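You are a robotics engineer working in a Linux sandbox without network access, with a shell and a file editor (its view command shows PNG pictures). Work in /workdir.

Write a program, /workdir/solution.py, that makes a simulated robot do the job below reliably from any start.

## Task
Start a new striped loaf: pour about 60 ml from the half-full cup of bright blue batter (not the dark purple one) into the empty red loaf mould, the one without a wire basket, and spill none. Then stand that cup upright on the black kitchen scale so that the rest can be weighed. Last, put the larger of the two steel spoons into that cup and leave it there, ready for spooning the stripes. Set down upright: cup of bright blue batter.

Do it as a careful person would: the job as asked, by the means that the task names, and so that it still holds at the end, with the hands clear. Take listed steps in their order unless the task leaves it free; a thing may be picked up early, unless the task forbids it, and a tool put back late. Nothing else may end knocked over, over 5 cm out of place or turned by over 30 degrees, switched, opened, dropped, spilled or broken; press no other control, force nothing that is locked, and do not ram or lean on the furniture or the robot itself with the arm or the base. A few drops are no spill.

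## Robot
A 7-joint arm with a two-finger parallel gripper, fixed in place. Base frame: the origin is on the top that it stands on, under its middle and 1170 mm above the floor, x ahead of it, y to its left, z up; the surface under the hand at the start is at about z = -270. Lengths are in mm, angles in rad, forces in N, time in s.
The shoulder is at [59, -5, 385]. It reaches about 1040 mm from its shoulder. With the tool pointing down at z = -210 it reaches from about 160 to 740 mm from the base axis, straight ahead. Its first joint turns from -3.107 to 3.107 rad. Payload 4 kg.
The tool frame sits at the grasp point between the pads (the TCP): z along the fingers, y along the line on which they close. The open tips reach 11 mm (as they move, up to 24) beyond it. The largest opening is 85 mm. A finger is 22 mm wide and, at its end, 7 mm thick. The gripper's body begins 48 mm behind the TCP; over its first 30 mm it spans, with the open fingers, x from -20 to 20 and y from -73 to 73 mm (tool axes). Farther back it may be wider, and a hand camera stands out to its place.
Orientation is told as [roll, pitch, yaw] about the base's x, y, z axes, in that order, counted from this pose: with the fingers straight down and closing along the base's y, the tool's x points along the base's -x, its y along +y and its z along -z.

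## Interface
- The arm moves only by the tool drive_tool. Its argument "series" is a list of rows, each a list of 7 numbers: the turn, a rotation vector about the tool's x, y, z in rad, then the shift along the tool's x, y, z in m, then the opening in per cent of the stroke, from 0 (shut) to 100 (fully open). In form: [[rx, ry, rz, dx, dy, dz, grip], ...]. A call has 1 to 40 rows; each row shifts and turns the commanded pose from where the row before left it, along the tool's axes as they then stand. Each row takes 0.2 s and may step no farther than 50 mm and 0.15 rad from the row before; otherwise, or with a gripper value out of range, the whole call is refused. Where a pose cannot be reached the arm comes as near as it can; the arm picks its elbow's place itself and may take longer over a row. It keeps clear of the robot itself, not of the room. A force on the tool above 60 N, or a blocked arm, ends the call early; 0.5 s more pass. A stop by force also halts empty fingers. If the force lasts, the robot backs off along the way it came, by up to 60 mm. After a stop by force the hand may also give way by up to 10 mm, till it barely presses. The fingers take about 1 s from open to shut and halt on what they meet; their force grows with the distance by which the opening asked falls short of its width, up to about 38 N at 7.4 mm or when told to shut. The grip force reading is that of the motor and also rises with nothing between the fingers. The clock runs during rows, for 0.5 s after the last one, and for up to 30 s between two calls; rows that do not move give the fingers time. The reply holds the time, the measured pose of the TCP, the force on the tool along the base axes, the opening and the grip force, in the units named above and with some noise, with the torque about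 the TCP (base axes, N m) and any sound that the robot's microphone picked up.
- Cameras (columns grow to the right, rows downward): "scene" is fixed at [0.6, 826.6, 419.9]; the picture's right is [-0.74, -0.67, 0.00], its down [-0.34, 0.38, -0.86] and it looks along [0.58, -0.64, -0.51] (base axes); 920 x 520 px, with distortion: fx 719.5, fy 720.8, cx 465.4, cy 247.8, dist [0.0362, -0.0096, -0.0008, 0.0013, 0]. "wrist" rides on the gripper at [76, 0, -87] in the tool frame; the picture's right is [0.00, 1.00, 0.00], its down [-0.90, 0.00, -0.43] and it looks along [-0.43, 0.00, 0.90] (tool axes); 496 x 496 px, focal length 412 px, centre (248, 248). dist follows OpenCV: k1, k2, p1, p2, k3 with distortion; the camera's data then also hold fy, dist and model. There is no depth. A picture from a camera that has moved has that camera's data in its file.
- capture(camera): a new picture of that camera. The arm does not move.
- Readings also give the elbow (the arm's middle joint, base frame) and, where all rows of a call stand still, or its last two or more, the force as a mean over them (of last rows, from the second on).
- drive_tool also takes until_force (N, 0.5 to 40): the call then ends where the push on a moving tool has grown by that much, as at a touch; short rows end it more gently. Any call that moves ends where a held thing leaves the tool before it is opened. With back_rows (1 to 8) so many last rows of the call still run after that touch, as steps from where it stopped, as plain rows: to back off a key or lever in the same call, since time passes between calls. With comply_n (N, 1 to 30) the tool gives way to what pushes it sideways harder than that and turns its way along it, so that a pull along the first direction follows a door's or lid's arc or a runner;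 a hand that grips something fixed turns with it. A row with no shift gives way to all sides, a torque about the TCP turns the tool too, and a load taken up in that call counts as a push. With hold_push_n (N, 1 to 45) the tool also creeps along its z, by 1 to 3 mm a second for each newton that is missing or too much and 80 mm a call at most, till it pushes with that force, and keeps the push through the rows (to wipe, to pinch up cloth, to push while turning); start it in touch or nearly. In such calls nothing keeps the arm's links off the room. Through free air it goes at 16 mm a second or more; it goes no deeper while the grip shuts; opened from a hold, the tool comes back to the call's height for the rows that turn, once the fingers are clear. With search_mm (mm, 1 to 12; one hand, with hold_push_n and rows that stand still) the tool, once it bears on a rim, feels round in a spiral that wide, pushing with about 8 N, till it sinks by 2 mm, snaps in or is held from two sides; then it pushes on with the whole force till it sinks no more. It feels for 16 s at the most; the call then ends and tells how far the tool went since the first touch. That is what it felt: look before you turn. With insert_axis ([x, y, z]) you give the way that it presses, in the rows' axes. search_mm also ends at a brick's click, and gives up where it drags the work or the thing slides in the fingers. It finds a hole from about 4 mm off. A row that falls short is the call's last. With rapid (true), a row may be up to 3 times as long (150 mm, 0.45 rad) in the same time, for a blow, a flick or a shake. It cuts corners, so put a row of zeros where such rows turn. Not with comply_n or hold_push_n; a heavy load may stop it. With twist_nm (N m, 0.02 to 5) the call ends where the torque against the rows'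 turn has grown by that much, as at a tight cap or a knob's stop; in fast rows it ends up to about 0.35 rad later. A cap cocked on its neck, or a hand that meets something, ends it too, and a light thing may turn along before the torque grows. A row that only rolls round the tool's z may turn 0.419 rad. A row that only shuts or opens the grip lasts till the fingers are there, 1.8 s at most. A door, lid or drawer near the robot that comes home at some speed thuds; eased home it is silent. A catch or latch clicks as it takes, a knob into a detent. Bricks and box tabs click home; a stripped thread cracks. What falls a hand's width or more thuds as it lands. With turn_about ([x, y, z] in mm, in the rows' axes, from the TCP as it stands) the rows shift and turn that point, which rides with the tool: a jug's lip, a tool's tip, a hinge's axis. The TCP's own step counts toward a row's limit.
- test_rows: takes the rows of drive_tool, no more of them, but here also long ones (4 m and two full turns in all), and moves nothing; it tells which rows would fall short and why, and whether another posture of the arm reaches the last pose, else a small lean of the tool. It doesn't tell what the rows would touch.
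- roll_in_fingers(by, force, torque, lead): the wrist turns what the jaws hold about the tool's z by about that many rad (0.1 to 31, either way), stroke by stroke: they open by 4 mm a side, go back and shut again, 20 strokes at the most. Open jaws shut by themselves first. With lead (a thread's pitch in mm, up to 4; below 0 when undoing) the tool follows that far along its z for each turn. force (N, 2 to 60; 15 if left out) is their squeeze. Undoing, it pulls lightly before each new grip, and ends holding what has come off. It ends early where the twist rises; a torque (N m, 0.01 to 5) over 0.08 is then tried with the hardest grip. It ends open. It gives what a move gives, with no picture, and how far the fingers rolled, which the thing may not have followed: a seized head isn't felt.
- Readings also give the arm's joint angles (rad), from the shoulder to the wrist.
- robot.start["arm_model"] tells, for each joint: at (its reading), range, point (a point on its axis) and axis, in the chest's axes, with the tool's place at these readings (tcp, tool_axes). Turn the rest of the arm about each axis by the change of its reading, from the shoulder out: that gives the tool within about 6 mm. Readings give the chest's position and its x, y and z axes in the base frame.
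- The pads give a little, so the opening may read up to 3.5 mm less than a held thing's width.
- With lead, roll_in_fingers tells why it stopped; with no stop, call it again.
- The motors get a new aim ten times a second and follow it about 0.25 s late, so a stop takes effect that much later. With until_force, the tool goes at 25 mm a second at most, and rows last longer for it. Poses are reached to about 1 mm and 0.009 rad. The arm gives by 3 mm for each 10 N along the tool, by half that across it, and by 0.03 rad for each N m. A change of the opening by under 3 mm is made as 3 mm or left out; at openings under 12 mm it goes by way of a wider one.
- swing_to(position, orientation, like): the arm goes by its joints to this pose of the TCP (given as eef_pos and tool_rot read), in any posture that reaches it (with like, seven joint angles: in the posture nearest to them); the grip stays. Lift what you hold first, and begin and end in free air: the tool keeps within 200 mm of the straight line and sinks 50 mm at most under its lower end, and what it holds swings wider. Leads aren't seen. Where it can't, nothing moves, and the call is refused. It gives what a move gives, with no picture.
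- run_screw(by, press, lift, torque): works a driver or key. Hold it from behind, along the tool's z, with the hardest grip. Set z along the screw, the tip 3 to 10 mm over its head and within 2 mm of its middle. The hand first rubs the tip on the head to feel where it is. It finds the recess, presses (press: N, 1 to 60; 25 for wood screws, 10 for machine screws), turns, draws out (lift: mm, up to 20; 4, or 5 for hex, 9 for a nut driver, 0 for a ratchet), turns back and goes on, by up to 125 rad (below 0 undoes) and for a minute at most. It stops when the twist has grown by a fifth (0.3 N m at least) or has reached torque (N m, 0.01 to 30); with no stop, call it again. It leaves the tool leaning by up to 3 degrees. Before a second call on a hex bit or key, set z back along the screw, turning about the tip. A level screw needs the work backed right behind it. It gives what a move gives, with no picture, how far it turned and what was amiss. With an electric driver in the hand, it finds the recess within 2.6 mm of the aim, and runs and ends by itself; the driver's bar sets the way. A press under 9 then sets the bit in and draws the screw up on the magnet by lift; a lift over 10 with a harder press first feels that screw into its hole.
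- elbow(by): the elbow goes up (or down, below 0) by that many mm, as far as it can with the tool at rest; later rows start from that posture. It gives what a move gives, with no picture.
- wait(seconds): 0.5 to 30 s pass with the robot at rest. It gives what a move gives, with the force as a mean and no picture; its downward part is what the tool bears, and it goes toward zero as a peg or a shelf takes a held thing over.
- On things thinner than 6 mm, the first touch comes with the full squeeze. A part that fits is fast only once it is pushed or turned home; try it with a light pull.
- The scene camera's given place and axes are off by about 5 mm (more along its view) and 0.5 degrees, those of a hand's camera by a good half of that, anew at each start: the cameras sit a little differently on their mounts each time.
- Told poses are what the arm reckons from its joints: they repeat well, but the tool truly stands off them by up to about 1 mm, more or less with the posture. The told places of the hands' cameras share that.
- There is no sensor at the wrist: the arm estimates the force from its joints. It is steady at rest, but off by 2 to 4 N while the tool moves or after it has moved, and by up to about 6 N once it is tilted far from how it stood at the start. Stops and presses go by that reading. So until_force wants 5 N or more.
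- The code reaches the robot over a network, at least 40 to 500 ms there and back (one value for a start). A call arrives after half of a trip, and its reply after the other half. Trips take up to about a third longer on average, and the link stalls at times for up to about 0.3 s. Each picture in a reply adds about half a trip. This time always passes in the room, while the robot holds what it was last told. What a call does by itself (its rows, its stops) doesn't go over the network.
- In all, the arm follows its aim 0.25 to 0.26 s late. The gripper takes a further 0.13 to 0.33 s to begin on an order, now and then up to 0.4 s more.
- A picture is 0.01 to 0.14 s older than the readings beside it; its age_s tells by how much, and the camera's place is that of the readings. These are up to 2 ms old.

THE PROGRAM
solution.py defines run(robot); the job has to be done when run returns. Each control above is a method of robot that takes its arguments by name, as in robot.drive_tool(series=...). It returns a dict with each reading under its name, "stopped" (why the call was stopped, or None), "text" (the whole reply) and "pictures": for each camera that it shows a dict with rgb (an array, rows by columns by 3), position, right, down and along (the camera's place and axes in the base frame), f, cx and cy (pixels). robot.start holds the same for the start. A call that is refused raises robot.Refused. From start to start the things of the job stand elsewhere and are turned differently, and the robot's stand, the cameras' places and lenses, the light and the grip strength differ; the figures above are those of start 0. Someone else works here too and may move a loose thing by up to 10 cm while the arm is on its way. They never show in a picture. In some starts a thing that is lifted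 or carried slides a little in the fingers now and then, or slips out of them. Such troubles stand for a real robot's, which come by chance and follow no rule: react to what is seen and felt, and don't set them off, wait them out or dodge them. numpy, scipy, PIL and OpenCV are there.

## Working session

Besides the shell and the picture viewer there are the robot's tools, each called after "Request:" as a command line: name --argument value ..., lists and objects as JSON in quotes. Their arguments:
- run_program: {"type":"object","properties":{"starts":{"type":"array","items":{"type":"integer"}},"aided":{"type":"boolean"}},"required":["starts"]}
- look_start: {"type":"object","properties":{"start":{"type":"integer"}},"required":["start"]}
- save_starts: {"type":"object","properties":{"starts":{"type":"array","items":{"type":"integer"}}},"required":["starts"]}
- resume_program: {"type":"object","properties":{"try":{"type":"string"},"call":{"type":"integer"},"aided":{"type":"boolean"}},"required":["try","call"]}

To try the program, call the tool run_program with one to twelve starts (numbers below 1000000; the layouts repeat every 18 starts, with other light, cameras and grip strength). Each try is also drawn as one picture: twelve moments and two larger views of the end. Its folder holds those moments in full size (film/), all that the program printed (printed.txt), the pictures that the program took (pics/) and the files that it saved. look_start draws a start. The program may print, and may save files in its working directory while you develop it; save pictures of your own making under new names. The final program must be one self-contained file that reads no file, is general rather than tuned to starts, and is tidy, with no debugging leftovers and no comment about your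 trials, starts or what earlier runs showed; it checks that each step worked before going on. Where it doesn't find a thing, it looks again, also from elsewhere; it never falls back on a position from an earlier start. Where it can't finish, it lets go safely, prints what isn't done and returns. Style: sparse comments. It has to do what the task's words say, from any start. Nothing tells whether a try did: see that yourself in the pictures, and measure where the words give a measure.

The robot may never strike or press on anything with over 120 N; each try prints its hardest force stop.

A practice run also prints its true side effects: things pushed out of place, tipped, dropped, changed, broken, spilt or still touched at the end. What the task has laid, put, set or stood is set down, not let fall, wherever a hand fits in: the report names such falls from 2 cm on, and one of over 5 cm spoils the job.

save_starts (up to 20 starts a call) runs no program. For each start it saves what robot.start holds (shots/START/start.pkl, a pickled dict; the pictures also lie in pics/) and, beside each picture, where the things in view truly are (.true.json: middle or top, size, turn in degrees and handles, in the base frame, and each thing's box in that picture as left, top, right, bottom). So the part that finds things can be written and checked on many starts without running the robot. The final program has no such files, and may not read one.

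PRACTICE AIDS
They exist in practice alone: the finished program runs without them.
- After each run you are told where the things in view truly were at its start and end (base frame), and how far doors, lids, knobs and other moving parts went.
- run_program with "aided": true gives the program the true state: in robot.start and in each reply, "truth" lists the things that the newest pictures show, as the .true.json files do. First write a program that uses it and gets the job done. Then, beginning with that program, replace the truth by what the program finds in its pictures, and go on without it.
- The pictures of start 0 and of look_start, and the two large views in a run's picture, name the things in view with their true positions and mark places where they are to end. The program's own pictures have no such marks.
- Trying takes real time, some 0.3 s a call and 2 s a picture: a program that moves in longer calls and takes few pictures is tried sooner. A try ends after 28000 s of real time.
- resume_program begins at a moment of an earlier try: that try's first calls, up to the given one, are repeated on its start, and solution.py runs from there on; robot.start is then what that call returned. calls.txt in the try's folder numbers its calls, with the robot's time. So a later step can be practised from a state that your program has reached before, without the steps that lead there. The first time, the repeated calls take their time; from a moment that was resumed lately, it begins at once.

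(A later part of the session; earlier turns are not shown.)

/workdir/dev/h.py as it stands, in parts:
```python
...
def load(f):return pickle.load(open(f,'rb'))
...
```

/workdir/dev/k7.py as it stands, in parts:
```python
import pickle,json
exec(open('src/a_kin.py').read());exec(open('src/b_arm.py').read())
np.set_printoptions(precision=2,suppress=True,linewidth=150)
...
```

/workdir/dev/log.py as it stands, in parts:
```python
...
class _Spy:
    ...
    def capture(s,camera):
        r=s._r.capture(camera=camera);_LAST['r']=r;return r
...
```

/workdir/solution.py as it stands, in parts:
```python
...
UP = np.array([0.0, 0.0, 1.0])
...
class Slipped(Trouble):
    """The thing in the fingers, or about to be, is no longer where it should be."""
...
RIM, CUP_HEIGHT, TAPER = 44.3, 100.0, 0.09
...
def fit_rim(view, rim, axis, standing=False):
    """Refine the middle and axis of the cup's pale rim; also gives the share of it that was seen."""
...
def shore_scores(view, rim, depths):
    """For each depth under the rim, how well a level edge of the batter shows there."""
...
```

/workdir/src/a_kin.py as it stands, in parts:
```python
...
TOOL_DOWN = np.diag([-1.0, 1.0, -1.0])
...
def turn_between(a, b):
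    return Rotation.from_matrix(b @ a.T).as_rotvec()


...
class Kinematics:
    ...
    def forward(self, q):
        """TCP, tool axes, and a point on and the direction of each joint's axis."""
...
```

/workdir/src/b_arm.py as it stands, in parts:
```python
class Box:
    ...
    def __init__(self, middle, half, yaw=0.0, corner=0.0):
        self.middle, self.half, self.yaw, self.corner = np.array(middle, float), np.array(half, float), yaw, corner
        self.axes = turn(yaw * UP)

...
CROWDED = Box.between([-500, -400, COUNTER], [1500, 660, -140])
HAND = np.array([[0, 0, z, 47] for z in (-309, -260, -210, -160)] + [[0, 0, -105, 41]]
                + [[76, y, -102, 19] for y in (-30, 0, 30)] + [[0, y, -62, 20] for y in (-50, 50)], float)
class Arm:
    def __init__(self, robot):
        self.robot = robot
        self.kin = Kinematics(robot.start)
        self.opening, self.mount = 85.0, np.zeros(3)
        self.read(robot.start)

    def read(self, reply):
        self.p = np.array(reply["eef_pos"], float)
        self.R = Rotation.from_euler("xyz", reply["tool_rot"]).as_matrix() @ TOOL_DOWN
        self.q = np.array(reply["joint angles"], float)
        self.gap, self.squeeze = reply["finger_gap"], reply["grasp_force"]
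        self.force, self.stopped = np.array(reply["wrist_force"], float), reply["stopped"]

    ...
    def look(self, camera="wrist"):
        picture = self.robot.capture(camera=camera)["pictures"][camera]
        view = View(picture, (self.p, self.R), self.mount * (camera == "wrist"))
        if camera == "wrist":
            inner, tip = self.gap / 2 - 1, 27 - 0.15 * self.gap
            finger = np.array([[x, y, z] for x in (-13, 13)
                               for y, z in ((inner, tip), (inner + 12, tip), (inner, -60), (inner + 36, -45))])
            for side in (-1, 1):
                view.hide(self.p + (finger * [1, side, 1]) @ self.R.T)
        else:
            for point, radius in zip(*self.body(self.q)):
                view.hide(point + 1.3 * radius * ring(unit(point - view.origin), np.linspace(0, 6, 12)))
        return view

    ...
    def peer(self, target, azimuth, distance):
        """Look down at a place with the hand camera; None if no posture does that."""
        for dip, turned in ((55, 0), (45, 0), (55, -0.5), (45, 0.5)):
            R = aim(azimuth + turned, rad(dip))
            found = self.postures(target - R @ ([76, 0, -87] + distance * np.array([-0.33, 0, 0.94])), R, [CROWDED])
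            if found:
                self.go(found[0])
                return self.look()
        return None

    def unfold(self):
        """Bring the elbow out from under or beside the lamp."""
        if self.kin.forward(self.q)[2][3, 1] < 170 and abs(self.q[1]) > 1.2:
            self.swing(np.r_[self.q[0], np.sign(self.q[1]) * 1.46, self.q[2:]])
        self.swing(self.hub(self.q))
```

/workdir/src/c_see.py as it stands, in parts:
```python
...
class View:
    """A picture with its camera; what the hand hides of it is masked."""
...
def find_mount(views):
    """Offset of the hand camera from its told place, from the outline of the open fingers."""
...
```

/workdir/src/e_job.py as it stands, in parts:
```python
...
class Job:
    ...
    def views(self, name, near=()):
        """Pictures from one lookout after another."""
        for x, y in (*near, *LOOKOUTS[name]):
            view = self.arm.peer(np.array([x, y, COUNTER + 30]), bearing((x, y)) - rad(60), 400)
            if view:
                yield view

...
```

```bash
cd /workdir && cat src/c_see.py src/d_cup.py
```

```text
CELL = 2.0
GRID = np.stack(np.meshgrid(np.arange(0, 1050, CELL), np.arange(-50, 750, CELL)), -1)


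def at_height(xy, z):
    return np.concatenate([xy, np.full_like(xy[..., :1], z)], -1)


class View:
    """A picture with its camera; what the hand hides of it is masked."""

    def __init__(self, picture, hand, mount=np.zeros(3)):
        self.rgb = cv2.GaussianBlur(picture["rgb"].astype(np.float32), (0, 0), 0.7)
        self.axes = np.array([picture["right"], picture["down"], picture["along"]], float)
        self.origin = np.array(picture["position"], float) + mount @ self.axes
        self.focal = np.array([picture["f"], picture.get("fy", picture["f"])])
        self.centre = np.array([picture["cx"], picture["cy"]]) - 0.5
        self.dist = picture.get("dist")
        self.p, self.R = hand
        self.clear = np.ones(self.rgb.shape[:2], np.float32)

    def pixels(self, points):
        local = (points - self.origin) @ self.axes.T
        flat = np.clip(local[..., :2] / np.maximum(local[..., 2:], 1), -3, 3)
        if self.dist is not None:
            r2 = np.minimum((flat ** 2).sum(-1, keepdims=True), 1.2)
            flat = flat * (1 + self.dist[0] * r2 + self.dist[1] * r2 ** 2)
        return self.focal * flat + self.centre

    def rays(self, pixels):
        flat = (pixels - self.centre) / self.focal
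        return np.concatenate([flat, np.ones_like(flat[..., :1])], -1) @ self.axes

    def hide(self, points):
        hull = cv2.convexHull(self.pixels(points).astype(np.int32))
        cv2.fillConvexPoly(self.clear, hull, 0)

    def sample(self, image, points):
        return pick(image, self.pixels(points))

    def map(self, image, z):
        """The image as it would lie on the level plane z; zero where unseen."""
        return cv2.remap(image * self.clear, self.pixels(at_height(GRID, z)).astype(np.float32), None, cv2.INTER_LINEAR)

    def redness(self):
        r, g, b = cv2.split(cv2.GaussianBlur(self.rgb, (0, 0), 1))
        return np.clip(((r - np.maximum(g, b)) / (r + 8) - 0.22) * 12, -1, 1)

    def blueness(self):
        r, g, b = cv2.split(self.rgb)
        return np.clip(np.minimum((b - np.maximum(r, g)) / (b + 20) - 0.25, (g - r) / (b + 20) - 0.08) * 15, -1, 1)

    def counter_grey(self):
        """Brightness of the bare counter."""
        grey = self.rgb.mean(2)
        plain = (np.ptp(self.rgb, axis=2) < 0.15 * grey) & (self.clear > 0)
        return np.percentile(grey[plain], 60) if plain.any() else 128.0

    def glare(self):
        return self.rgb.min(2) > min(1.3 * self.counter_grey(), 215)


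def ring(axis, angles):
    """Unit vectors round an axis."""
    first = unit(np.cross([0.6, 0.8, 0.0], axis))
    return np.cos(angles)[:, None] * first + np.sin(angles)[:, None] * np.cross(axis, first)


def pick(image, pixels):
    return map_coordinates(image, [pixels[..., 1], pixels[..., 0]], order=1)


def find_mount(views):
    """Offset of the hand camera from its told place, from the outline of the open fingers."""
    view = views[0]
    light = np.log(np.max([v.rgb.mean(2) for v in views], 0) + 20)
    outline = np.vstack([np.linspace([6, 0, 11], [-5, 0, 11], 8), np.linspace([-11, 0, 2], [-11, 0, -16], 8)])
    free, pad = (np.vstack([outline + [0, side * y, 0] for side in (-1, 1)]) @ view.R.T + view.p for y in (42.4, 43.2))

    def contrast(offsets):
        shift = (offsets @ view.axes)[..., None, :]
        return (view.sample(light, free - shift) - view.sample(light, pad - shift)).mean(-1)

    offsets = np.mgrid[-8:8.1:0.5, -9:9.1:0.75, -20:20.1:1].reshape(3, -1).T
    return minimize(lambda x: -contrast(x), offsets[contrast(offsets).argmax()], method="Nelder-Mead").x


def match(maps, parts, reach, yaws):
    """Place, heading and score where the parts of a shape, each on its own map, fit best."""
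    x, y = np.meshgrid(*[np.arange(-(reach // CELL), reach // CELL + 1) * CELL] * 2)
    seen = np.argwhere(maps[0] != 0)
    if not len(seen):
        return GRID[0, 0], 0.0, -1.0
    window = tuple(slice(low, high + 1) for low, high in zip(seen.min(0), seen.max(0)))

    def best(yaw):
        masks = parts(x * np.cos(yaw) + y * np.sin(yaw), y * np.cos(yaw) - x * np.sin(yaw))
        scores = [cv2.filter2D(evidence[window], -1, mask.astype(np.float32), borderType=cv2.BORDER_CONSTANT)
                  for evidence, mask in zip(maps, masks)]
        score = (np.min(scores, 0) + np.mean(scores, 0)) / 4
        return GRID[window].reshape(-1, 2)[score.argmax()], yaw, float(score.max())

    fit = max(map(best, yaws), key=lambda fit: fit[2])
    if len(yaws) > 1:
        fit = max(map(best, fit[1] + (yaws[1] - yaws[0]) * np.linspace(-0.75, 0.75, 7)), key=lambda fit: fit[2])
    return fit


def contrast_mask(inside, around):
    """Weights for the mean over one area less the mean over another."""
    return inside / inside.sum() - around / around.sum()


def outlined(distance, band):
    return contrast_mask(distance < 0, (distance >= 0) & (distance < band))


def find_mould(views):
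    """The empty mould is red all over, both at the height of its rim and of its foot."""
    reds = [(view, view.redness()) for view in views]
    maps = [np.minimum(view.map(red, MOULD_TOP), view.map(red, COUNTER + 5)) for view, red in reds]
    evidence = np.clip(sum(maps), -1, 1)
    xy, yaw, score = match([evidence], lambda u, v: [outlined(np.maximum(abs(u) - 154, abs(v) - 52), 12)], 180,
                           rad(np.arange(-90, 90, 6)))
    return Box([*xy, (COUNTER + MOULD_TOP) / 2], [154, 52, (MOULD_TOP - COUNTER) / 2], yaw), score


def find_scale(views):
    """The scale is a black slab with a pale display near one end; its heading points to that end."""
    maps = []
    for view in views:
        r, g, b = cv2.split(view.rgb)
        dark = np.clip((0.62 - view.rgb.mean(2) / view.counter_grey()) * 8, -1, 1)
        dark[view.glare() | (view.redness() > 0) | (view.blueness() > 0)] = -1e-3
        display = np.clip(((g - (r + b) / 2) / (g + 20) - 0.05) * 30, 0, 1)
        maps.append([view.map(dark, PAN_TOP), view.map(display, PAN_TOP)])
    dark, display = np.clip(np.sum(maps, 0), -1, 1)

    def body(u, v):
        return [outlined(np.hypot(np.maximum(abs(u) - 92, 0), np.maximum(abs(v) - 67, 0)) - 18, 12)]

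    xy, yaw, score = match([dark], body, 156, rad(np.arange(0, 180, 6)))
    slab = Box([*xy, (COUNTER + PAN_TOP) / 2], [110, 85, (PAN_TOP - COUNTER) / 2], yaw)
    ahead = (GRID - xy) @ heading(yaw)[:2]
    if (display * ahead)[slab.distance(at_height(GRID, PAN_TOP - 1)) <= 0].sum() < 0:
        slab = Box(slab.middle, slab.half, yaw + np.pi)
    return slab, score


def find_spoon(view):
    """The large spoon stands out from the bare counter by its bowl and all along its long handle."""
    size = int(32 * view.focal[0] / (view.origin[2] - COUNTER)) * 2 + 1
    ground = cv2.medianBlur(view.rgb.astype(np.uint8), min(size, 201)).astype(np.float32)
    bare = (np.ptp(ground, axis=2) < 0.3 * ground.mean(2)) & (ground.mean(2) > 0.33 * view.counter_grey())
    change = np.log((view.rgb + 10) / (ground + 10))
    tint = cv2.GaussianBlur(change[..., 0] - change[..., 2], (0, 0), 1.2)
    grey = np.log(view.rgb.mean(2) + 10)
    detail = cv2.GaussianBlur(np.abs(grey - cv2.GaussianBlur(grey, (0, 0), 2)), (0, 0), 1)
    marks = np.sqrt((change.mean(2) / 0.45) ** 2 + (tint / 0.1) ** 2 + (detail / 0.1) ** 2)
    marks = (np.clip(3 * marks - 1.7, -1, 1) * bare).astype(np.float32)

    def parts(u, v):
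        bowl, beside = (np.hypot((u - 64) / 30, v / 19.5) - 1) * 22, abs(v) - (3.9 - u / 42)
        ring, flank = (bowl > 1) & (bowl < 11), (beside > 1.5) & (beside < 10)
        return ([contrast_mask(bowl < 0, ring & side) for side in (v > 8, v < -8, u > 85)]
                + [contrast_mask(span & (beside < 0), span & flank & side)
                   for span in (abs(u + 10) < 35, abs(u + 70) < 25) for side in (v > 0, v < 0)]
                + [contrast_mask((beside < 0) & (abs(u + 82) < 12), (beside < 2) & (abs(u + 106) < 10))])

    bowl, neck, end = (view.map(marks, COUNTER + height) for height in (13, 10, 4))
    return match([bowl] * 3 + [neck] * 2 + [end] * 3, parts, 120, rad(np.arange(-180, 180, 4)))


RIM, CUP_HEIGHT, TAPER = 44.3, 100.0, 0.09
BORE, DEPTH = 42.6, 98.0


def cup_points(rim, axis):
    spokes = ring(axis, np.linspace(0, 2 * np.pi, 24))
    return np.vstack([rim + (RIM + 3) * spokes, rim - CUP_HEIGHT * axis + (RIM - 7) * spokes])


def fit_rim(view, rim, axis, standing=False):
    """Refine the middle and axis of the cup's pale rim; also gives the share of it that was seen."""
    pale = view.rgb.min(2)

    def misses(pixels, rim, axis):
        rays = view.rays(pixels)
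        spokes = unit(view.origin + rays * ((rim - view.origin) @ axis / (rays @ axis))[:, None] - rim)
        near = view.pixels(rim + RIM * spokes)
        tangent = unit(view.pixels(rim + RIM * spokes + 0.01 * np.cross(axis, spokes)) - near)
        return (pixels - near)[:, 0] * tangent[:, 1] - (pixels - near)[:, 1] * tangent[:, 0]

    def moved(change):
        return rim + change[:3], unit(axis + change[3:] / 50)

    for span in np.array([9, 3.5, 1.5]) * max(view.focal[0] / np.linalg.norm(rim - view.origin), 1.5):
        points = rim + RIM * ring(axis, np.linspace(0, 2 * np.pi, 180, endpoint=False))
        pixels = view.pixels(points)
        normal = unit(np.roll(pixels, -1, 0) - np.roll(pixels, 1, 0))[:, ::-1] * [1, -1]
        width = np.maximum(1.1 * view.focal[0] / ((points - view.origin) @ view.axes[2]), 0.9)
        steps = np.arange(-span, span + 0.1, 0.5)
        left, *middle, right = (pick(pale, pixels[:, None] + normal[:, None] * (steps + k * width[:, None])[..., None])
                                for k in (-1.7, -0.6, 0, 0.6, 1.7))
        ridge = 1.5 * np.mean(middle, 0) - np.maximum(left, right) - (left + right) / 4
        pixels = pixels + normal * steps[ridge.argmax(1), None]
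        pixels = pixels[(ridge.max(1) > 12) & (pixels > 6).all(1) & (pixels < len(pale) - 7).all(1)]
        if len(pixels) < 20:
            return rim, axis, 0.0
        freedoms = np.eye(6)[:2 if standing else 6]
        x = least_squares(lambda x: np.r_[misses(pixels, *moved(x @ freedoms)), 0.02 * x], np.zeros(len(freedoms)),
                          loss="cauchy", f_scale=max(span / 6, 0.7)).x
        rim, axis = moved(x @ freedoms)
    return rim, axis, (np.abs(misses(pixels, rim, axis)) < 1.5).sum() / 180


def cup_box(rim):
    return Box(rim - CUP_HEIGHT / 2 * UP, [RIM + 1, RIM + 1, CUP_HEIGHT / 2], corner=RIM + 1)


def find_cup(view, floor=COUNTER, blue=True):
    """The rim's middle of a standing cup: a pale ring over a disc that is, or is not, bright blue."""
    ridge = np.clip(cv2.morphologyEx(view.rgb.min(2), cv2.MORPH_TOPHAT, np.ones((9, 9))) / 25, 0.01, 2)
    batter = np.where(view.glare(), np.float32(0.2), view.blueness())

    def parts(u, v):
        r = np.hypot(u, v)
        disc = contrast_mask(r < 35, (r > 60) & (r < 72)) if blue else -1.0 * (r < 35) / (r < 35).sum()
        return disc, contrast_mask(abs(r - RIM) < 2, abs(abs(r - RIM) - 6) < 2)

    xy, _, score = match([view.map(batter, floor + 45), view.map(ridge, floor + CUP_HEIGHT)], parts, 74, [0.0])
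    rim, _, seen = fit_rim(view, np.r_[xy, floor + CUP_HEIGHT], UP, standing=True)
    return rim, score if seen > 0.4 else 0.0


def shore_scores(view, rim, depths):
    """For each depth under the rim, how well a level edge of the batter shows there."""
    spokes = ring(UP, np.linspace(0, 2 * np.pi, 120, endpoint=False))
    spokes = spokes[spokes @ (view.origin - rim) < 25]
    shore = rim - depths[:, None, None] * UP + (BORE - TAPER * depths)[:, None, None] * spokes
    above, below = (np.stack([view.sample(view.rgb[..., k], shore + lift * UP) for k in range(3)], -1)
                    for lift in (0.5, -0.5))
    return (np.minimum(np.linalg.norm(above - below, axis=-1), 20) * view.sample(view.clear, shore)).mean(1)


def volume(depth):
    """Millilitres in the upright cup when the surface lies this far under the rim."""
    top, bottom = BORE - TAPER * np.array([depth, DEPTH])
    return np.pi * (DEPTH - depth) * (top ** 2 + top * bottom + bottom ** 2) / 3000
```

```bash
cd /workdir && cat src/e_job.py dev/log.py dev/e9.py dev/h.py dev/show.py
```

```text
SIDE_DIP, GRIP_HEIGHT, CUP_SQUEEZE = rad(22), 56.0, 68.0
CARRY = MOULD_TOP + 35 + CUP_HEIGHT
LOOKOUTS = {"mould": [(720, 380), (620, 480), (760, 280), (560, 330)],
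            "scale": [(410, 220), (480, 300), (350, 320)],
            "spare cup": [(190, 340)],
            "cup": [(440, 420), (360, 480), (560, 480), (400, 280), (600, 340)],
            "spoon": [(560, 510), (430, 490), (700, 510), (330, 470), (480, 370), (680, 340)]}


class Job:
    def __init__(self, robot):
        self.arm = Arm(robot)
        self.first_view = View(robot.start["pictures"]["wrist"], (self.arm.p, self.arm.R))
        self.mould = self.scale = self.rim = self.held = self.filled = None
        self.others = []

    def glide(self, p, R=None, **how):
        if not self.arm.move(p, R, **how):
            raise Slipped(f"the arm was stopped: {self.arm.stopped}")

    def views(self, name, near=()):
        """Pictures from one lookout after another."""
        for x, y in (*near, *LOOKOUTS[name]):
            view = self.arm.peer(np.array([x, y, COUNTER + 30]), bearing((x, y)) - rad(60), 400)
            if view:
                yield view

    def locate(self, name, finder, least):
        seen = []
        for view in self.views(name):
            seen.append(view)
            box, score = finder(seen)
            if score > least:
                return box
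        raise Trouble(f"the {name} was not found")

    def locate_cup(self, floor=COUNTER, near=()):
        for view in self.views("cup", near):
            rim, score = find_cup(view, floor)
            if score > 0.3:
                return rim
        raise Trouble("the cup of blue batter was not found standing")

    def survey(self):
        self.arm.unfold()
        self.arm.mount = find_mount([self.first_view, self.arm.look(), next(self.views("mould"))])
        self.mould = self.locate("mould", find_mould, 0.6)
        self.scale = self.locate("scale", find_scale, 0.45)
        for view in self.views("spare cup"):
            rim, score = find_cup(view, blue=False)
            if score > 0.3:
                self.others.append(cup_box(rim))

    def boxes(self):
        return [self.mould, self.scale, *self.others]

    def side_grip(self, rim, azimuth, back=0.0, above=0.0):
        R = aim(azimuth, SIDE_DIP)
        return rim + (GRIP_HEIGHT - CUP_HEIGHT + above) * UP - 5 * heading(azimuth) - back * R[:, 2], R

    def side_approach(self, rim):
        """The heading with the most room for the hand beside a cup, and the posture to begin it from."""
        arm, options = self.arm, []
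        for azimuth in bearing(rim) - rad(np.arange(30, 100, 7)):
            way = [self.side_grip(rim, azimuth, *stage) for stage in ((100, 120), (100, 0), (0, 0))]
            for hover in [q for q in arm.postures(*way[0]) if abs(q[6]) < 1.5][:1]:
                q = arm.rehearse(hover, way[1:], self.boxes())
                if q is not None:
                    options.append((min(arm.clearance(q, self.boxes()), 25) + 100 * arm.kin.margin(q), azimuth, hover))
        if not options:
            raise Trouble("the cup is out of reach")
        return max(options, key=lambda option: option[0])[1:]

    def take_cup(self, floor=COUNTER):
        arm = self.arm
        rim = self.locate_cup(floor)
        azimuth, hover = self.side_approach(rim)
        arm.go(hover)
        depths, shore = np.arange(25, 75, 0.2), 0
        for back, speed in ((100, 150), (55, 80), (0, 50)):
            self.glide(*self.side_grip(rim, azimuth, back), speed=speed)
            view = arm.look()
            rim, _, seen = fit_rim(view, rim, UP, standing=True)
            if seen < 0.4:
                raise Slipped("the cup is no longer where it stood")
            shore = shore + shore_scores(view, fit_rim(view, rim, UP)[0], depths)
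        self.filled = self.filled or volume(depths[shore.argmax()])
        self.glide(*self.side_grip(rim, azimuth), speed=30)
        self.held = arm.R.T @ (rim - arm.p), arm.R.T @ UP
        arm.jaws(CUP_SQUEEZE, 4)
        self.glide(arm.p + 15 * UP, speed=40)
        self.check_cup()

    def check_cup(self):
        """See how the cup now sits in the fingers."""
        arm = self.arm
        view = arm.look()
        rim, axis, seen = fit_rim(view, arm.p + arm.R @ self.held[0], arm.R @ self.held[1])
        if arm.gap < CUP_SQUEEZE + 2:
            raise Slipped("the cup is not in the fingers")
        if seen > 0.45:
            self.held = arm.R.T @ (rim - arm.p), arm.R.T @ axis
        return view

    def cup_pose(self, rim, azimuth, tilt=np.zeros(3)):
        """The tool's pose that puts the held cup's rim there, tilted by a rotation vector."""
        R = aim(azimuth, SIDE_DIP)
        R = turn(tilt) @ turn(np.cross(R @ self.held[1], UP)) @ R
        return rim - R @ self.held[0], R

    def carry(self, xy=None, azimuth=None):
        """Take the cup upright, above the moulds, to a place and a heading; what is left out stays."""
        arm = self.arm
        start = np.r_[(arm.p + arm.R @ self.held[0])[:2], np.arctan2(arm.R[1, 2], arm.R[0, 2])]
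        goal = np.r_[start[:2] if xy is None else xy[:2], start[2] if azimuth is None else azimuth]
        for x, y, azimuth in np.linspace(start, goal, int(abs(goal[2] - start[2]) / rad(45)) + 2)[1:]:
            self.glide(*self.cup_pose(np.array([x, y, CARRY]), azimuth), speed=100, spin=0.4)
            arm.raise_elbow()

    def pour_pose(self, tilt):
        """The cup tilted along the mould towards the robot, its lip low over the middle line."""
        outward = bearing(self.mould.middle)
        nearer = self.mould.yaw + np.pi * (np.cos(self.mould.yaw - outward) > 0)
        forward = nearer + np.clip(wrap(outward + rad(138) - nearer), -rad(22), rad(22))
        lip, way = self.mould.middle + 50 * heading(nearer), heading(forward)
        lip[2] = MOULD_TOP + 35 + CUP_HEIGHT * max(np.cos(tilt + TAPER), 0)
        rim = lip - RIM * (np.cos(tilt) * way - np.sin(tilt) * UP)
        return self.cup_pose(rim, wrap(forward - rad(110) + tilt / 2), tilt * np.cross(UP, way))

    def tilt(self, start, end, rate):
        """Turn the cup about its lip between two angles, in degrees and degrees a second."""
        angles = np.linspace(start, end, int(np.ceil(5 * abs(end - start) / rate)) + 1)[1:]
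        if not self.arm.follow([self.pour_pose(rad(angle)) for angle in angles]):
            raise Slipped(f"the pour was stopped: {self.arm.stopped}")

    def pour(self):
        arm = self.arm
        p, R = self.pour_pose(0)
        self.carry()
        self.carry(p + R @ self.held[0], bearing(p) - rad(30))
        self.carry(azimuth=np.arctan2(R[1, 2], R[0, 2]))
        self.check_cup()
        self.tilt(0, 60, 12)
        self.check_cup()
        self.tilt(60, FINAL, 4)
        arm.wait(HOLD)
        arm.look()
        self.tilt(FINAL, 45, 20)
        arm.wait(3)
        self.tilt(45, 0, 15)
        self.carry(azimuth=bearing(p) - rad(35))
        self.check_cup()

    def stand_cup(self):
        arm = self.arm
        pan = np.r_[(self.scale.middle - 18 * heading(self.scale.yaw))[:2], PAN_TOP + CUP_HEIGHT]
        azimuth = self.side_approach(pan)[0]
        self.carry(pan, azimuth)
        self.glide(*self.cup_pose(pan + 20 * UP, azimuth), speed=70)
        self.check_cup()
        self.glide(*self.cup_pose(pan + 6 * UP, azimuth), speed=40)
        arm.move(*self.cup_pose(pan - 1.5 * UP, azimuth), speed=8, until_force=7)
        self.let_go_of_cup()

    def let_go_of_cup(self):
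        arm = self.arm
        arm.jaws(85, 4)
        self.held = None
        arm.look()
        arm.move(arm.p - 95 * arm.R[:, 2], speed=70)
        arm.move(arm.p + 110 * UP)


import pickle as _pk, sys as _sys
np.set_printoptions(precision=2,suppress=True,linewidth=170)
_N=[0];_LAST={}
class _Spy:
    def __init__(s,robot):s._r=robot
    def __getattr__(s,k):return getattr(s._r,k)
    def capture(s,camera):
        r=s._r.capture(camera=camera);_LAST['r']=r;return r
_init=Arm.__init__
def _init2(self,robot):_init(self,_Spy(robot))
Arm.__init__=_init2
_look=Arm.look
def _who(k):
    f=_sys._getframe(k);out=[]
    while f and f.f_code.co_name!='run':
        if f.f_code.co_name not in('peer','views','follow','move','glide','swing','go','<genexpr>'):out.append(f.f_code.co_name)
        f=f.f_back
    return '.'.join(out[:2][::-1]) or 'run'
def note(*a):open('moves.txt','a').write('# '+' '.join(str(x) for x in a)+'\n')
def _look2(self,camera='wrist'):
    v=_look(self,camera);r=_LAST['r']
    name=f'{_N[0]:02d}_{_who(2)}_{camera[0]}';_N[0]+=1;note(name)
    _pk.dump(dict(pic=r['pictures'][camera],p=self.p,R=self.R,q=self.q,truth=r.get('truth'),gap=self.gap,mount=self.mount),open(name+'.pkl','wb'))
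    return v
Arm.look=_look2
_read=Arm.read
def _read2(self,r):
    _read(self,r);self.reply=r
    extra=[l for l in r.get('text','').split('\n') if any(w in l for w in('sound','leant','short','heard','thud'))]
    open('moves.txt','a').write(f"{r['clock']} {_who(2)} {self.p.round(1)} q{self.q} F{self.force} gap {self.gap} {self.squeeze} {self.stopped or ''} {extra or ''}\n")
Arm.read=_read2
def _spy(name):
    f=globals()[name]
    def g(*a,**k):
        o=f(*a,**k)
        note(name,*[(x.middle,round(np.degrees(x.yaw),1)) if isinstance(x,Box) else np.round(x,2) for x in (o if isinstance(o,tuple) else [o])]);return o
    globals()[name]=g
for _n in('find_mount','find_mould','find_scale','find_cup','find_spoon','fit_rim'):_spy(_n)
FINAL,HOLD=91,3
def weigh(j,n=3):
    v=j.arm.peer(j.scale.middle+[0,60,0],rad(-60),330)
    for k in range(n-1):j.arm.wait(.7);j.arm.look()
def run(robot):
    j=Job(robot);j.survey();j.take_cup();print('V0',j.filled)
    j.carry();j.stand_cup();weigh(j)
    j.filled=None;j.take_cup(PAN_TOP);print('V0',j.filled)
    j.pour();j.stand_cup();weigh(j)
    next(j.views('mould'))
    print(j.arm.reply['clock'])
import pickle,json,glob,time,sys,os
for _f in sorted(glob.glob('/workdir/src/[a-d]_*.py')):exec(open(_f).read())
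np.set_printoptions(precision=2,suppress=True,linewidth=170)
def load(f):return pickle.load(open(f,'rb'))
def mk(d,mount=np.zeros(3)):
    w=d['pic']['rgb'].shape[1]==496
    v=View(d['pic'],(d['p'],d['R']),mount if w else np.zeros(3))
    if w:
        for side in(-1,1):
            v.hide(d['p']+np.array([[x,side*y,z] for x in(-13,13) for y,z in((d['gap']/2-1,26-d['gap']*.15),(d['gap']/2+12,26-d['gap']*.15),(d['gap']/2-1,-60),(78,-45))])@d['R'].T)
    return v
def truth(s):
    t={}
    for f in glob.glob(f'/workdir/shots/{s%18}/pics/*.true.json'):t.update({x['name']:x for x in json.load(open(f))['things']})
    return t
def dy(a,b,m=360):return round((np.degrees(a)-b+m/2)%m-m/2,1)
import sys,pickle,cv2,numpy as np
# show.py out cols scale files...
out,cols,sc=sys.argv[1],int(sys.argv[2]),float(sys.argv[3])
ims=[]
for f in sys.argv[4:]:
    im=pickle.load(open(f,'rb'))['pic']['rgb'][:,:,::-1].copy() if f.endswith('pkl') else cv2.imread(f)
    im=cv2.resize(im,None,fx=sc,fy=sc,interpolation=cv2.INTER_CUBIC if sc>1 else cv2.INTER_AREA)
    cv2.putText(im,'/'.join(f.split('/')[1:]).replace('pics/','').replace('start','s')[:-4],(4,14),0,.45,(0,255,255),1)
    ims.append(im)
H=max(i.shape[0] for i in ims);W=max(i.shape[1] for i in ims)
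rows=(len(ims)+cols-1)//cols
M=np.zeros((H*rows,W*cols,3),np.uint8)
for k,i in enumerate(ims):M[k//cols*H:k//cols*H+i.shape[0],k%cols*W:k%cols*W+i.shape[1]]=i
cv2.imwrite(out,M)
```

```bash
cd /workdir && ls runs/014_start13 runs/013_start13 && cat runs/014_start13/moves.txt | cut -c1-190 && cat > dev/m1.py <<'E'
exec(open('/workdir/dev/h.py').read())
for run in ['014_start13','013_start13','013_start0','013_start8','013_start15']:
    s=int(run.split('start')[1])
    fs=sorted(glob.glob(f'runs/{run}/*_w.pkl'))
    ds=[load(f) for f in fs]; ds=[d for d in ds if d['gap']>84]
    st=load(f'shots/{s}/start.pkl')
    p=np.array(st['eef_pos']);R=Rotation.from_euler("xyz", st["tool_rot"]).as_matrix() @ TOOL_DOWN
    fv=View(st['pictures']['wrist'],(p,R))
    vs=[View(d['pic'],(d['p'],d['R'])) for d in ds]
    print(run,len(vs),find_mount([fv]+vs[:2]),find_mount(vs[:2]+[fv]),find_mount(vs[:3]),find_mount(vs[:4]),find_mount(vs[1:5]),find_mount(vs))
    print('   cam in tool',[ (v.R.T@(v.origin-v.p)).round(2) for v in [fv]+vs[:3]])
E
python3 dev/m1.py
```

```text
runs/013_start13:
00_run_w.pkl
01_run_w.pkl
02_run_w.pkl
03_run_w.pkl
04_run_s.pkl
calls.txt
film
film.png
moves.txt
pics
printed.txt
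solution.py

runs/014_start13:
00_survey_w.pkl
01_survey_w.pkl
02_survey.locate_w.pkl
03_survey.locate_w.pkl
04_survey_w.pkl
05_take_cup.locate_cup_w.pkl
06_take_cup_w.pkl
07_take_cup_w.pkl
08_take_cup_w.pkl
calls.txt
film
film.png
moves.txt
pics
printed.txt
solution.py
0.0 _init2.__init__ [369.8  71.7 120.1] q[-2.19 -0.96 -1.95  2.26 -1.25  0.93 -2.06] F[0. 0. 0.] gap 85.1 0.1  
2.9 survey.unfold [392.9 485.4  43.9] q[-1.85 -1.2  -2.3   1.48 -1.28  0.96 -2.05] F[-1.6 -1.3  1. ] gap 85.1 0.1  
6.4 survey.unfold [-54.7 814.1  71. ] q[-1.53 -1.41 -2.69  0.7  -1.31  0.95 -2.04] F[-0.7 -0.6 -0.4] gap 85.1 0.1  
# 00_survey_w
9.9 survey [310.9 677.4 -11.5] q[-1.79 -1.42 -2.58  0.76 -0.68  0.94 -1.78] F[-1.   1.3  0.2] gap 85.1 0.1  
12.8 survey [615.8 440.1  29.5] q[-2.07 -1.41 -2.59  0.83  0.08  0.88 -1.56] F[ 0.  -0.6  1.6] gap 85.1 0.1  
# 01_survey_w
# find_mount [ 1.16  2.31 -5.3 ]
14.0 survey.locate [615.4 440.5  29.3] q[-2.07 -1.41 -2.59  0.83  0.08  0.88 -1.56] F[ 0.  -0.6  1.5] gap 85.1 0.0  
# 02_survey.locate_w
# find_mould (array([ 748. ,  316. , -222.5]), np.float64(-7.5)) 0.69
17.5 survey.locate [459.6 394.7  10.1] q[-1.75 -1.28 -2.55  1.45  0.11  0.55 -1.79] F[-0.8  0.4  0.8] gap 85.1 0.1  
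19.9 survey.locate [304.1 275.9  29. ] q[-1.43 -1.15 -2.52  2.06  0.13  0.21 -2.  ] F[1.  0.2 0.7] gap 85.1 0.1  
# 03_survey.locate_w
# find_scale (array([ 422. ,  200. , -260.5]), np.float64(91.5)) 0.64
24.5 survey [243.7 287.3  28.8] q[-1.38 -1.09 -2.74  2.15  1.11  0.26 -2.97] F[-1.2 -0.4 -1.1] gap 85.1 0.0  ["out of reach, approached as far as the arm can: row 5 (row 5: the arm would mee
# 04_survey_w
# fit_rim [ 175.2   277.24 -170.  ] [0. 0. 1.] 1.0
# find_cup [ 175.2   277.24 -170.  ] 0.5
28.1 take_cup.locate_cup [322.6 445.1  28.5] q[-1.55 -1.14 -2.75  1.66  0.58  0.48 -2.15] F[-0.6 -1.1  0.6] gap 85.1 0.1  
# 05_take_cup.locate_cup_w
# fit_rim [ 452.18  379.49 -170.  ] [0. 0. 1.] 0.99
# find_cup [ 452.18  379.49 -170.  ] 0.66
31.8 take_cup [252.7 705.8  29.3] q[-1.55 -1.23 -2.74  1.33 -0.21  0.09 -1.48] F[-2.1  0.3  1.8] gap 85.1 0.1  
34.7 take_cup [279.6 872.4 171.6] q[-1.51 -1.33 -2.65  1.01 -1.03 -0.26 -0.83] F[-1.2  1.3  0.5] gap 85.1 0.1  
37.9 take_cup [344.6 857.2 240.2] q[-1.54 -1.4  -2.72  0.7  -1.82 -0.69 -0.08] F[-1.8  1.   1.3] gap 85.1 0.0  
41.8 take_cup [336.2 650.4   3. ] q[-1.45 -1.52 -2.79  1.19 -1.72 -0.75 -0.12] F[-0.1 -0.6  1.6] gap 85.1 0.1  
45.2 take_cup [353.1 378.9 -54.7] q[-1.44 -1.62 -2.89  1.67 -1.62 -0.92 -0.14] F[-0.9  0.8  0. ] gap 85.1 0.0  
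47.2 take_cup [ 354.9  379.5 -176.1] q[-1.42 -1.92 -2.84  1.31 -1.8  -0.9  -0.03] F[0.6 0.3 0.6] gap 85.1 0.1  
# 06_take_cup_w
# fit_rim [ 451.1   379.46 -170.  ] [0. 0. 1.] 0.97
# fit_rim [ 452.2   379.39 -170.85] [-0.  0.  1.] 0.96
49.0 take_cup [ 394.9  378.4 -194.2] q[-1.48 -1.97 -2.78  1.25 -1.77 -0.84 -0.02] F[-0.9  0.8  0.9] gap 85.1 0.0  
# 07_take_cup_w
# fit_rim [ 451.11  379.76 -170.  ] [0. 0. 1.] 0.78
# fit_rim [ 451.95  379.57 -170.88] [-0.  0.  1.] 0.95
51.6 take_cup [ 446.8  380.2 -213.3] q[-1.59 -2.03 -2.73  1.13 -1.74 -0.82  0.02] F[-1.2  0.4  0. ] gap 85.1 0.1  
# 08_take_cup_w
# fit_rim [ 451.71  379.54 -170.  ] [0. 0. 1.] 0.32
014_start13 9 [ 1.16  2.31 -5.3 ] [-0.67  1.25 -5.42] [-0.69  1.29 -5.43] [-0.68  1.27 -5.38] [-0.77  2.15 -5.52] [-0.68  1.21 -5.47]
   cam in tool [array([ 76.82,  -1.15, -87.25]), array([ 76.04,   0.87, -87.38]), array([ 76.6 ,   0.87, -86.96]), array([ 76.69,   0.99, -86.77])]
013_start13 4 [ 1.14  2.3  -5.24] [-0.87  1.93 -5.68] [-0.87  1.96 -5.69] [-0.86  1.99 -5.69] [-1.02  1.91 -5.35] [-0.86  1.99 -5.69]
   cam in tool [array([ 76.82,  -1.15, -87.25]), array([ 76.25,   1.  , -87.03]), array([ 76.24,   1.19, -87.33]), array([ 77.13,   1.07, -86.99])]
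013_start0 4 [-0.11 -1.43  2.16] [-1.96 -0.81  2.19] [-1.97 -0.89  2.2 ] [-1.97 -0.89  2.2 ] [-2.14 -0.81  2.27] [-1.97 -0.89  2.2 ]
   cam in tool [array([ 76.02,  -1.25, -87.05]), array([ 76.87,   0.44, -86.53]), array([ 76.9 ,   0.75, -86.64]), array([ 77.15,   0.86, -86.73])]
013_start8 4 [-1.33  0.   -1.12] [-0.31  2.27 -0.49] [-0.31  2.25 -0.5 ] [-0.31  2.22 -0.5 ] [-0.46  2.36 -1.21] [-0.31  2.22 -0.5 ]
   cam in tool [array([ 75.3,   0.1, -87. ]), array([ 77.54,  -0.92, -86.78]), array([ 77.46,  -0.75, -86.03]), array([ 76.9 ,  -0.88, -86.36])]
013_start15 4 [-0.18  2.55 10.2 ] [ 0.84  0.62 10.5 ] [ 0.82  0.64 10.46] [ 0.83  0.63 10.48] [ 0.86  0.   10.24] [ 0.83  0.63 10.48]
   cam in tool [array([ 77.3 ,   0.67, -86.9 ]), array([ 75.73,  -0.39, -87.94]), array([ 74.95,  -0.82, -88.15]), array([ 75.85,  -0.03, -87.4 ])]
```

```bash
cd /workdir && cat > dev/m2.py <<'E'
exec(open('/workdir/dev/h.py').read())
np.set_printoptions(precision=4,suppress=True,linewidth=190)
for run in ['014_start13','013_start8']:
    s=int(run.split('start')[1])
    fs=sorted(glob.glob(f'runs/{run}/*_w.pkl'))
    ds=[load(f) for f in fs]
    st=load(f'shots/{s}/start.pkl')
    p=np.array(st['eef_pos']);R=Rotation.from_euler("xyz", st["tool_rot"]).as_matrix() @ TOOL_DOWN
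    kin=Kinematics(st)
    vs=[View(st['pictures']['wrist'],(p,R))]+[View(d['pic'],(d['p'],d['R'])) for d in ds]
    qs=[np.array(st['joint angles'])]+[d['q'] for d in ds]
    A0=None
    for v,q in zip(vs,qs):
        A=v.axes@v.R
        if A0 is None:A0=A
        pk,Rk=kin.forward(q)[:2]
        print(run,(v.R.T@(v.origin-v.p)).round(2),turn_between(A0.T,A.T),'| kin',(Rk.T@(v.origin-pk)).round(2))
    print(A0, ds[0]['pic'].keys())
E
python3 dev/m2.py; cat runs/014_start13/calls.txt | head -12 | cut -c1-200
```

```text
014_start13 [ 76.82  -1.15 -87.25] [ 0. -0. -0.] | kin [ 77.09  -0.67 -87.12]
014_start13 [ 76.04   0.87 -87.38] [ 0.0022 -0.0023 -0.0004] | kin [ 75.81   1.68 -87.16]
014_start13 [ 76.6    0.87 -86.96] [-0.0002 -0.0004  0.0008] | kin [ 76.75   0.8  -86.51]
014_start13 [ 76.69   0.99 -86.77] [-0.0003 -0.0002  0.0009] | kin [ 76.98   0.56 -87.3 ]
014_start13 [ 76.41   1.1  -87.08] [0.0011 0.0006 0.0006] | kin [ 76.65   0.54 -87.51]
014_start13 [ 76.74   1.11 -87.  ] [-0.0004 -0.0013  0.0025] | kin [ 76.81   0.93 -87.17]
014_start13 [ 76.43   1.12 -87.08] [0.0017 0.0002 0.0009] | kin [ 76.55   0.64 -87.37]
014_start13 [ 76.34   1.4  -87.  ] [0.0009 0.0004 0.001 ] | kin [ 76.91   0.51 -87.51]
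014_start13 [ 76.4    0.85 -87.06] [ 0.0002 -0.0001  0.0007] | kin [ 77.02   0.61 -87.25]
014_start13 [ 76.5    0.94 -87.39] [-0.0003  0.0013  0.0007] | kin [ 77.18   0.17 -87.37]
[[ 0.0004  1.     -0.0006]
 [-0.9027  0.0001 -0.4303]
 [-0.4303  0.0007  0.9027]] dict_keys(['position', 'right', 'down', 'along', 'f', 'cx', 'cy', 'age_s', 'rgb'])
1 2.9 s swing_to
2 6.4 s swing_to
3 6.5 s capture
4 9.9 s swing_to
5 12.8 s swing_to
6 12.9 s capture
7 14.0 s swing_to
8 14.1 s capture
9 17.5 s swing_to
10 19.9 s swing_to
11 19.9 s capture
12 24.5 s drive_toolTraceback (most recent call last):
  File "/workdir/dev/m2.py", line 11, in <module>
    qs=[np.array(st['joint angles'])]+[d['q'] for d in ds]
                                       ~^^^^^
KeyError: 'q'
```

```bash
cd /workdir && python3 - <<'E'
import re
def sub(f,a,b):
    s=open(f).read();assert s.count(a)==1,(f,a,s.count(a));open(f,'w').write(s.replace(a,b))
sub('src/b_arm.py','''        picture = self.robot.capture(camera=camera)["pictures"][camera]
        view = View(picture, (self.p, self.R), self.mount * (camera == "wrist"))
        if camera == "wrist":
''','''        reply = self.robot.capture(camera=camera)
        self.read(reply)
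        view = View(reply["pictures"][camera], self.p, self.R)
        if camera == "wrist":
            view.origin = self.p + self.R @ CAMERA + self.mount @ view.axes
''')
sub('src/b_arm.py','''HAND = np.array(''','''CAMERA = np.array([76.0, 0.0, -87.0])
HAND = np.array(''')
sub('src/b_arm.py','R @ ([76, 0, -87] + distance','R @ (CAMERA + distance')
sub('src/c_see.py','def __init__(self, picture, hand, mount=np.zeros(3)):','def __init__(self, picture, p, R):')
sub('src/c_see.py','float) + mount @ self.axes','float)')
sub('src/c_see.py','self.p, self.R = hand','self.p, self.R = p, R')
sub('src/e_job.py','''        self.first_view = View(robot.start["pictures"]["wrist"], (self.arm.p, self.arm.R))
''','')
sub('src/e_job.py','''        self.arm.unfold()
        self.arm.mount = find_mount([self.first_view, self.arm.look(), next(self.views("mould"))])
''','''        first = self.arm.look()
        self.arm.unfold()
        self.arm.mount = find_mount([self.arm.look(), first, next(self.views("mould"))])
''')
sub('src/e_job.py','''            rim, _, seen = fit_rim(view, rim, UP, standing=True)
            if seen < 0.4:
                raise Slipped("the cup is no longer where it stood")
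            shore = shore + shore_scores(view, fit_rim(view, rim, UP)[0], depths)
''','''            rim, axis, seen = fit_rim(view, rim, UP)
            if seen < 0.4 or axis[2] < 0.99 or abs(rim[2] - floor - CUP_HEIGHT) > 6:
                raise Slipped("the cup is no longer where it stood")
            shore = shore + shore_scores(view, rim, depths)
''')
sub('src/e_job.py','"mould": [(720, 380),','"mould": [(740, 370),')
sub('dev/h.py','''    v=View(d['pic'],(d['p'],d['R']),mount if w else np.zeros(3))
    if w:
''','''    v=View(d['pic'],d['p'],d['R'])
    if w:
        v.origin=d['p']+d['R']@CAMERA+(d.get('mount',0*mount) if not mount.any() else mount)@v.axes
''')
E
cat > build.sh <<'E'
#!/bin/sh
cd /workdir && cat src/[a-f]_*.py dev/log.py dev/$1.py > solution.py && python3 -c "import ast;ast.parse(open('solution.py').read())"
E
chmod +x build.sh; ./build.sh e9
```

```text
(no output)
```

Request:
run_program --starts '[13]'

```text
start 13: the program crashed; ended at 0 s after 1 calls; force stops 0; side effects: none; picture: runs/015_start13/film.png
truly, at the start (base frame, mm): cup of blue batter middle [452.0, 382.0, -220.0], turned 77.0 degrees; empty loaf mould middle [747.0, 318.0, -222.0], turned -8.0 degrees; kitchen scale pan top [420.0, 182.0, -251.0], turned 180.0 degrees; spoon middle [497.0, 532.0, -261.0], turned -138.0 degrees; lid middle [390.0, 20.0, -161.0], turned 170.0 degrees; alcohol spray trigger middle [454.0, -150.0, -90.0], turned to -0.0 degrees (shut 0.0, open 20.0); bottle of patchouli oil middle [390.0, 20.0, -213.0], turned 170.0 degrees; kitchen roll middle [280.0, -150.0, -155.0], turned 180.0 degrees; alcohol spray middle [428.0, -135.0, -158.0], turned 150.0 degrees; microwave plug middle [355.0, -241.0, -100.0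], turned 180.0 degrees; teaspoon middle [485.0, 79.0, -263.0], turned -99.0 degrees; kitchen scale middle [420.0, 200.0, -260.0], turned 180.0 degrees; kitchen scale tare button middle [365.0, 286.0, -251.0], slid to -0.0 (shut 0.0, open 2.0); swirl stick middle [275.0, 220.0, -267.0], turned -89.0 degrees; microwave door middle [16.0, 142.0, -129.0], turned to 0.0 degrees (shut 0.0, open 100.0); cup of yellow batter middle [570.0, -125.0, -220.0], turned -175.0 degrees
truly, at the end (base frame, mm): cup of blue batter middle [452.0, 382.0, -220.0], turned 77.0 degrees; empty loaf mould middle [747.0, 318.0, -222.0], turned -8.0 degrees; kitchen scale pan top [420.0, 182.0, -251.0], turned 180.0 degrees; spoon middle [497.0, 532.0, -261.0], turned -138.0 degrees; lid middle [390.0, 20.0, -161.0], turned 170.0 degrees; alcohol spray trigger middle [454.0, -150.0, -90.0], turned to -0.0 degrees (shut 0.0, open 20.0); bottle of patchouli oil middle [390.0, 20.0, -213.0], turned 170.0 degrees; kitchen roll middle [280.0, -150.0, -155.0], turned 180.0 degrees; alcohol spray middle [428.0, -135.0, -158.0], turned 150.0 degrees; microwave plug middle [355.0, -241.0, -100.0], turned 180.0 degrees; teaspoon middle [485.0, 79.0, -263.0], turned -99.0 degrees; kitchen scale middle [420.0, 200.0, -260.0], turned 180.0 degrees; kitchen scale tare button middle [365.0, 286.0, -251.0], slid to -0.0 (shut 0.0, open 2.0); swirl stick middle [275.0, 220.0, -267.0], turned -89.0 degrees; microwave door middle [16.0, 142.0, -129.0], turned to 0.0 degrees (shut 0.0, open 100.0); cup of yellow batter middle [570.0, -125.0, -220.0], turned -175.0 degrees
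truly, parts that move: alcohol spray trigger turns from 0 (shut) to 20 (open) degrees: -0 at the start, -0 to -0 on the way, -0 at the end; kitchen scale tare button slides from 0 (shut) to 2 (open) mm: -0 at the start, -0 to -0 on the way, -0 at the end; microwave door turns from 0 (shut) to 100 (open) degrees: 0 at the start, 0 to 0 on the way, 0 at the end
Traceback (most recent call last):
  File "solution.py", line 769, in run
    j=Job(robot);j.survey();j.take_cup();print('V0',j.filled)
                 ~~~~~~~~^^
  File "solution.py", line 596, in survey
    first = self.arm.look()
  File "solution.py", line 746, in _look2
    v=_look(self,camera);r=_LAST['r']
  File "solution.py", line 212, in look
    self.read(reply)
    ~~~~~~~~~^^^^^^^
  File "solution.py", line 753, in _read2
    _read(self,r);self.reply=r
    ~~~~~^^^^^^^^
  File "solution.py", line 174, in read
    self.p = np.array(reply["eef_pos"], float)
                      ~~~~~^^^^^^^^^^^
KeyError: 'eef_pos'
```

```bash
cd /workdir && cat > dev/sub.py <<'E'
def sub(f,a,b):
    f='/workdir/'+f
    s=open(f).read();assert s.count(a)==1,(f,a,s.count(a));open(f,'w').write(s.replace(a,b))
E
python3 - <<'E'
exec(open('dev/sub.py').read())
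sub('src/b_arm.py','''        reply = self.robot.capture(camera=camera)
        self.read(reply)
        view = View(reply["pictures"][camera], self.p, self.R)
''','''        view = View(self.robot.capture(camera=camera)["pictures"][camera], self.p, self.R)
''')
E
./build.sh e9
```

```text
(no output)
```

Request:
run_program --starts '[13]'

```text
start 13: the program ran to its end; ended at 198 s after 115 calls; force stops 0; side effects: none; picture: runs/016_start13/film.png
truly, at the start (base frame, mm): cup of blue batter middle [452.0, 382.0, -220.0], turned 77.0 degrees; empty loaf mould middle [747.0, 318.0, -222.0], turned -8.0 degrees; kitchen scale pan top [420.0, 182.0, -251.0], turned 180.0 degrees; spoon middle [497.0, 532.0, -261.0], turned -138.0 degrees; lid middle [390.0, 20.0, -161.0], turned 170.0 degrees; alcohol spray trigger middle [454.0, -150.0, -90.0], turned to -0.0 degrees (shut 0.0, open 20.0); bottle of patchouli oil middle [390.0, 20.0, -213.0], turned 170.0 degrees; kitchen roll middle [280.0, -150.0, -155.0], turned 180.0 degrees; alcohol spray middle [428.0, -135.0, -158.0], turned 150.0 degrees; microwave plug middle [355.0, -241.0, -100.0], turned 180.0 degrees; teaspoon middle [485.0, 79.0, -263.0], turned -99.0 degrees; kitchen scale middle [420.0, 200.0, -260.0], turned 180.0 degrees; kitchen scale tare button middle [365.0, 286.0, -251.0], slid to -0.0 (shut 0.0, open 2.0); swirl stick middle [275.0, 220.0, -267.0], turned -89.0 degrees; microwave door middle [16.0, 142.0, -129.0], turned to 0.0 degrees (shut 0.0, open 100.0); cup of yellow batter middle [570.0, -125.0, -220.0], turned -175.0 degrees
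truly, at the end (base frame, mm): cup of blue batter middle [417.0, 193.0, -201.0], turned 26.0 degrees; empty loaf mould middle [747.0, 318.0, -222.0], turned -8.0 degrees; spoon middle [497.0, 532.0, -261.0], turned -138.0 degrees; wire basket middle [752.0, 135.0, -213.0], turned -169.0 degrees; rainbow soap loaf middle [750.0, 134.0, -218.0]; loaf mould middle [750.0, 135.0, -217.0], turned -169.0 degrees; kitchen scale tare button middle [365.0, 286.0, -251.0], slid to -0.0 (shut 0.0, open 2.0); kitchen scale middle [420.0, 200.0, -260.0], turned 180.0 degrees
truly, parts that move: alcohol spray trigger turns from 0 (shut) to 20 (open) degrees: -0 at the start, -0 to -0 on the way, -0 at the end; kitchen scale tare button slides from 0 (shut) to 2 (open) mm: -0 at the start, -0 to -0 on the way, -0 at the end; microwave door turns from 0 (shut) to 100 (open) degrees: 0 at the start, 0 to 0 on the way, 0 at the end
V0 214.3600150646994
V0 211.5731465918559
198.1
```

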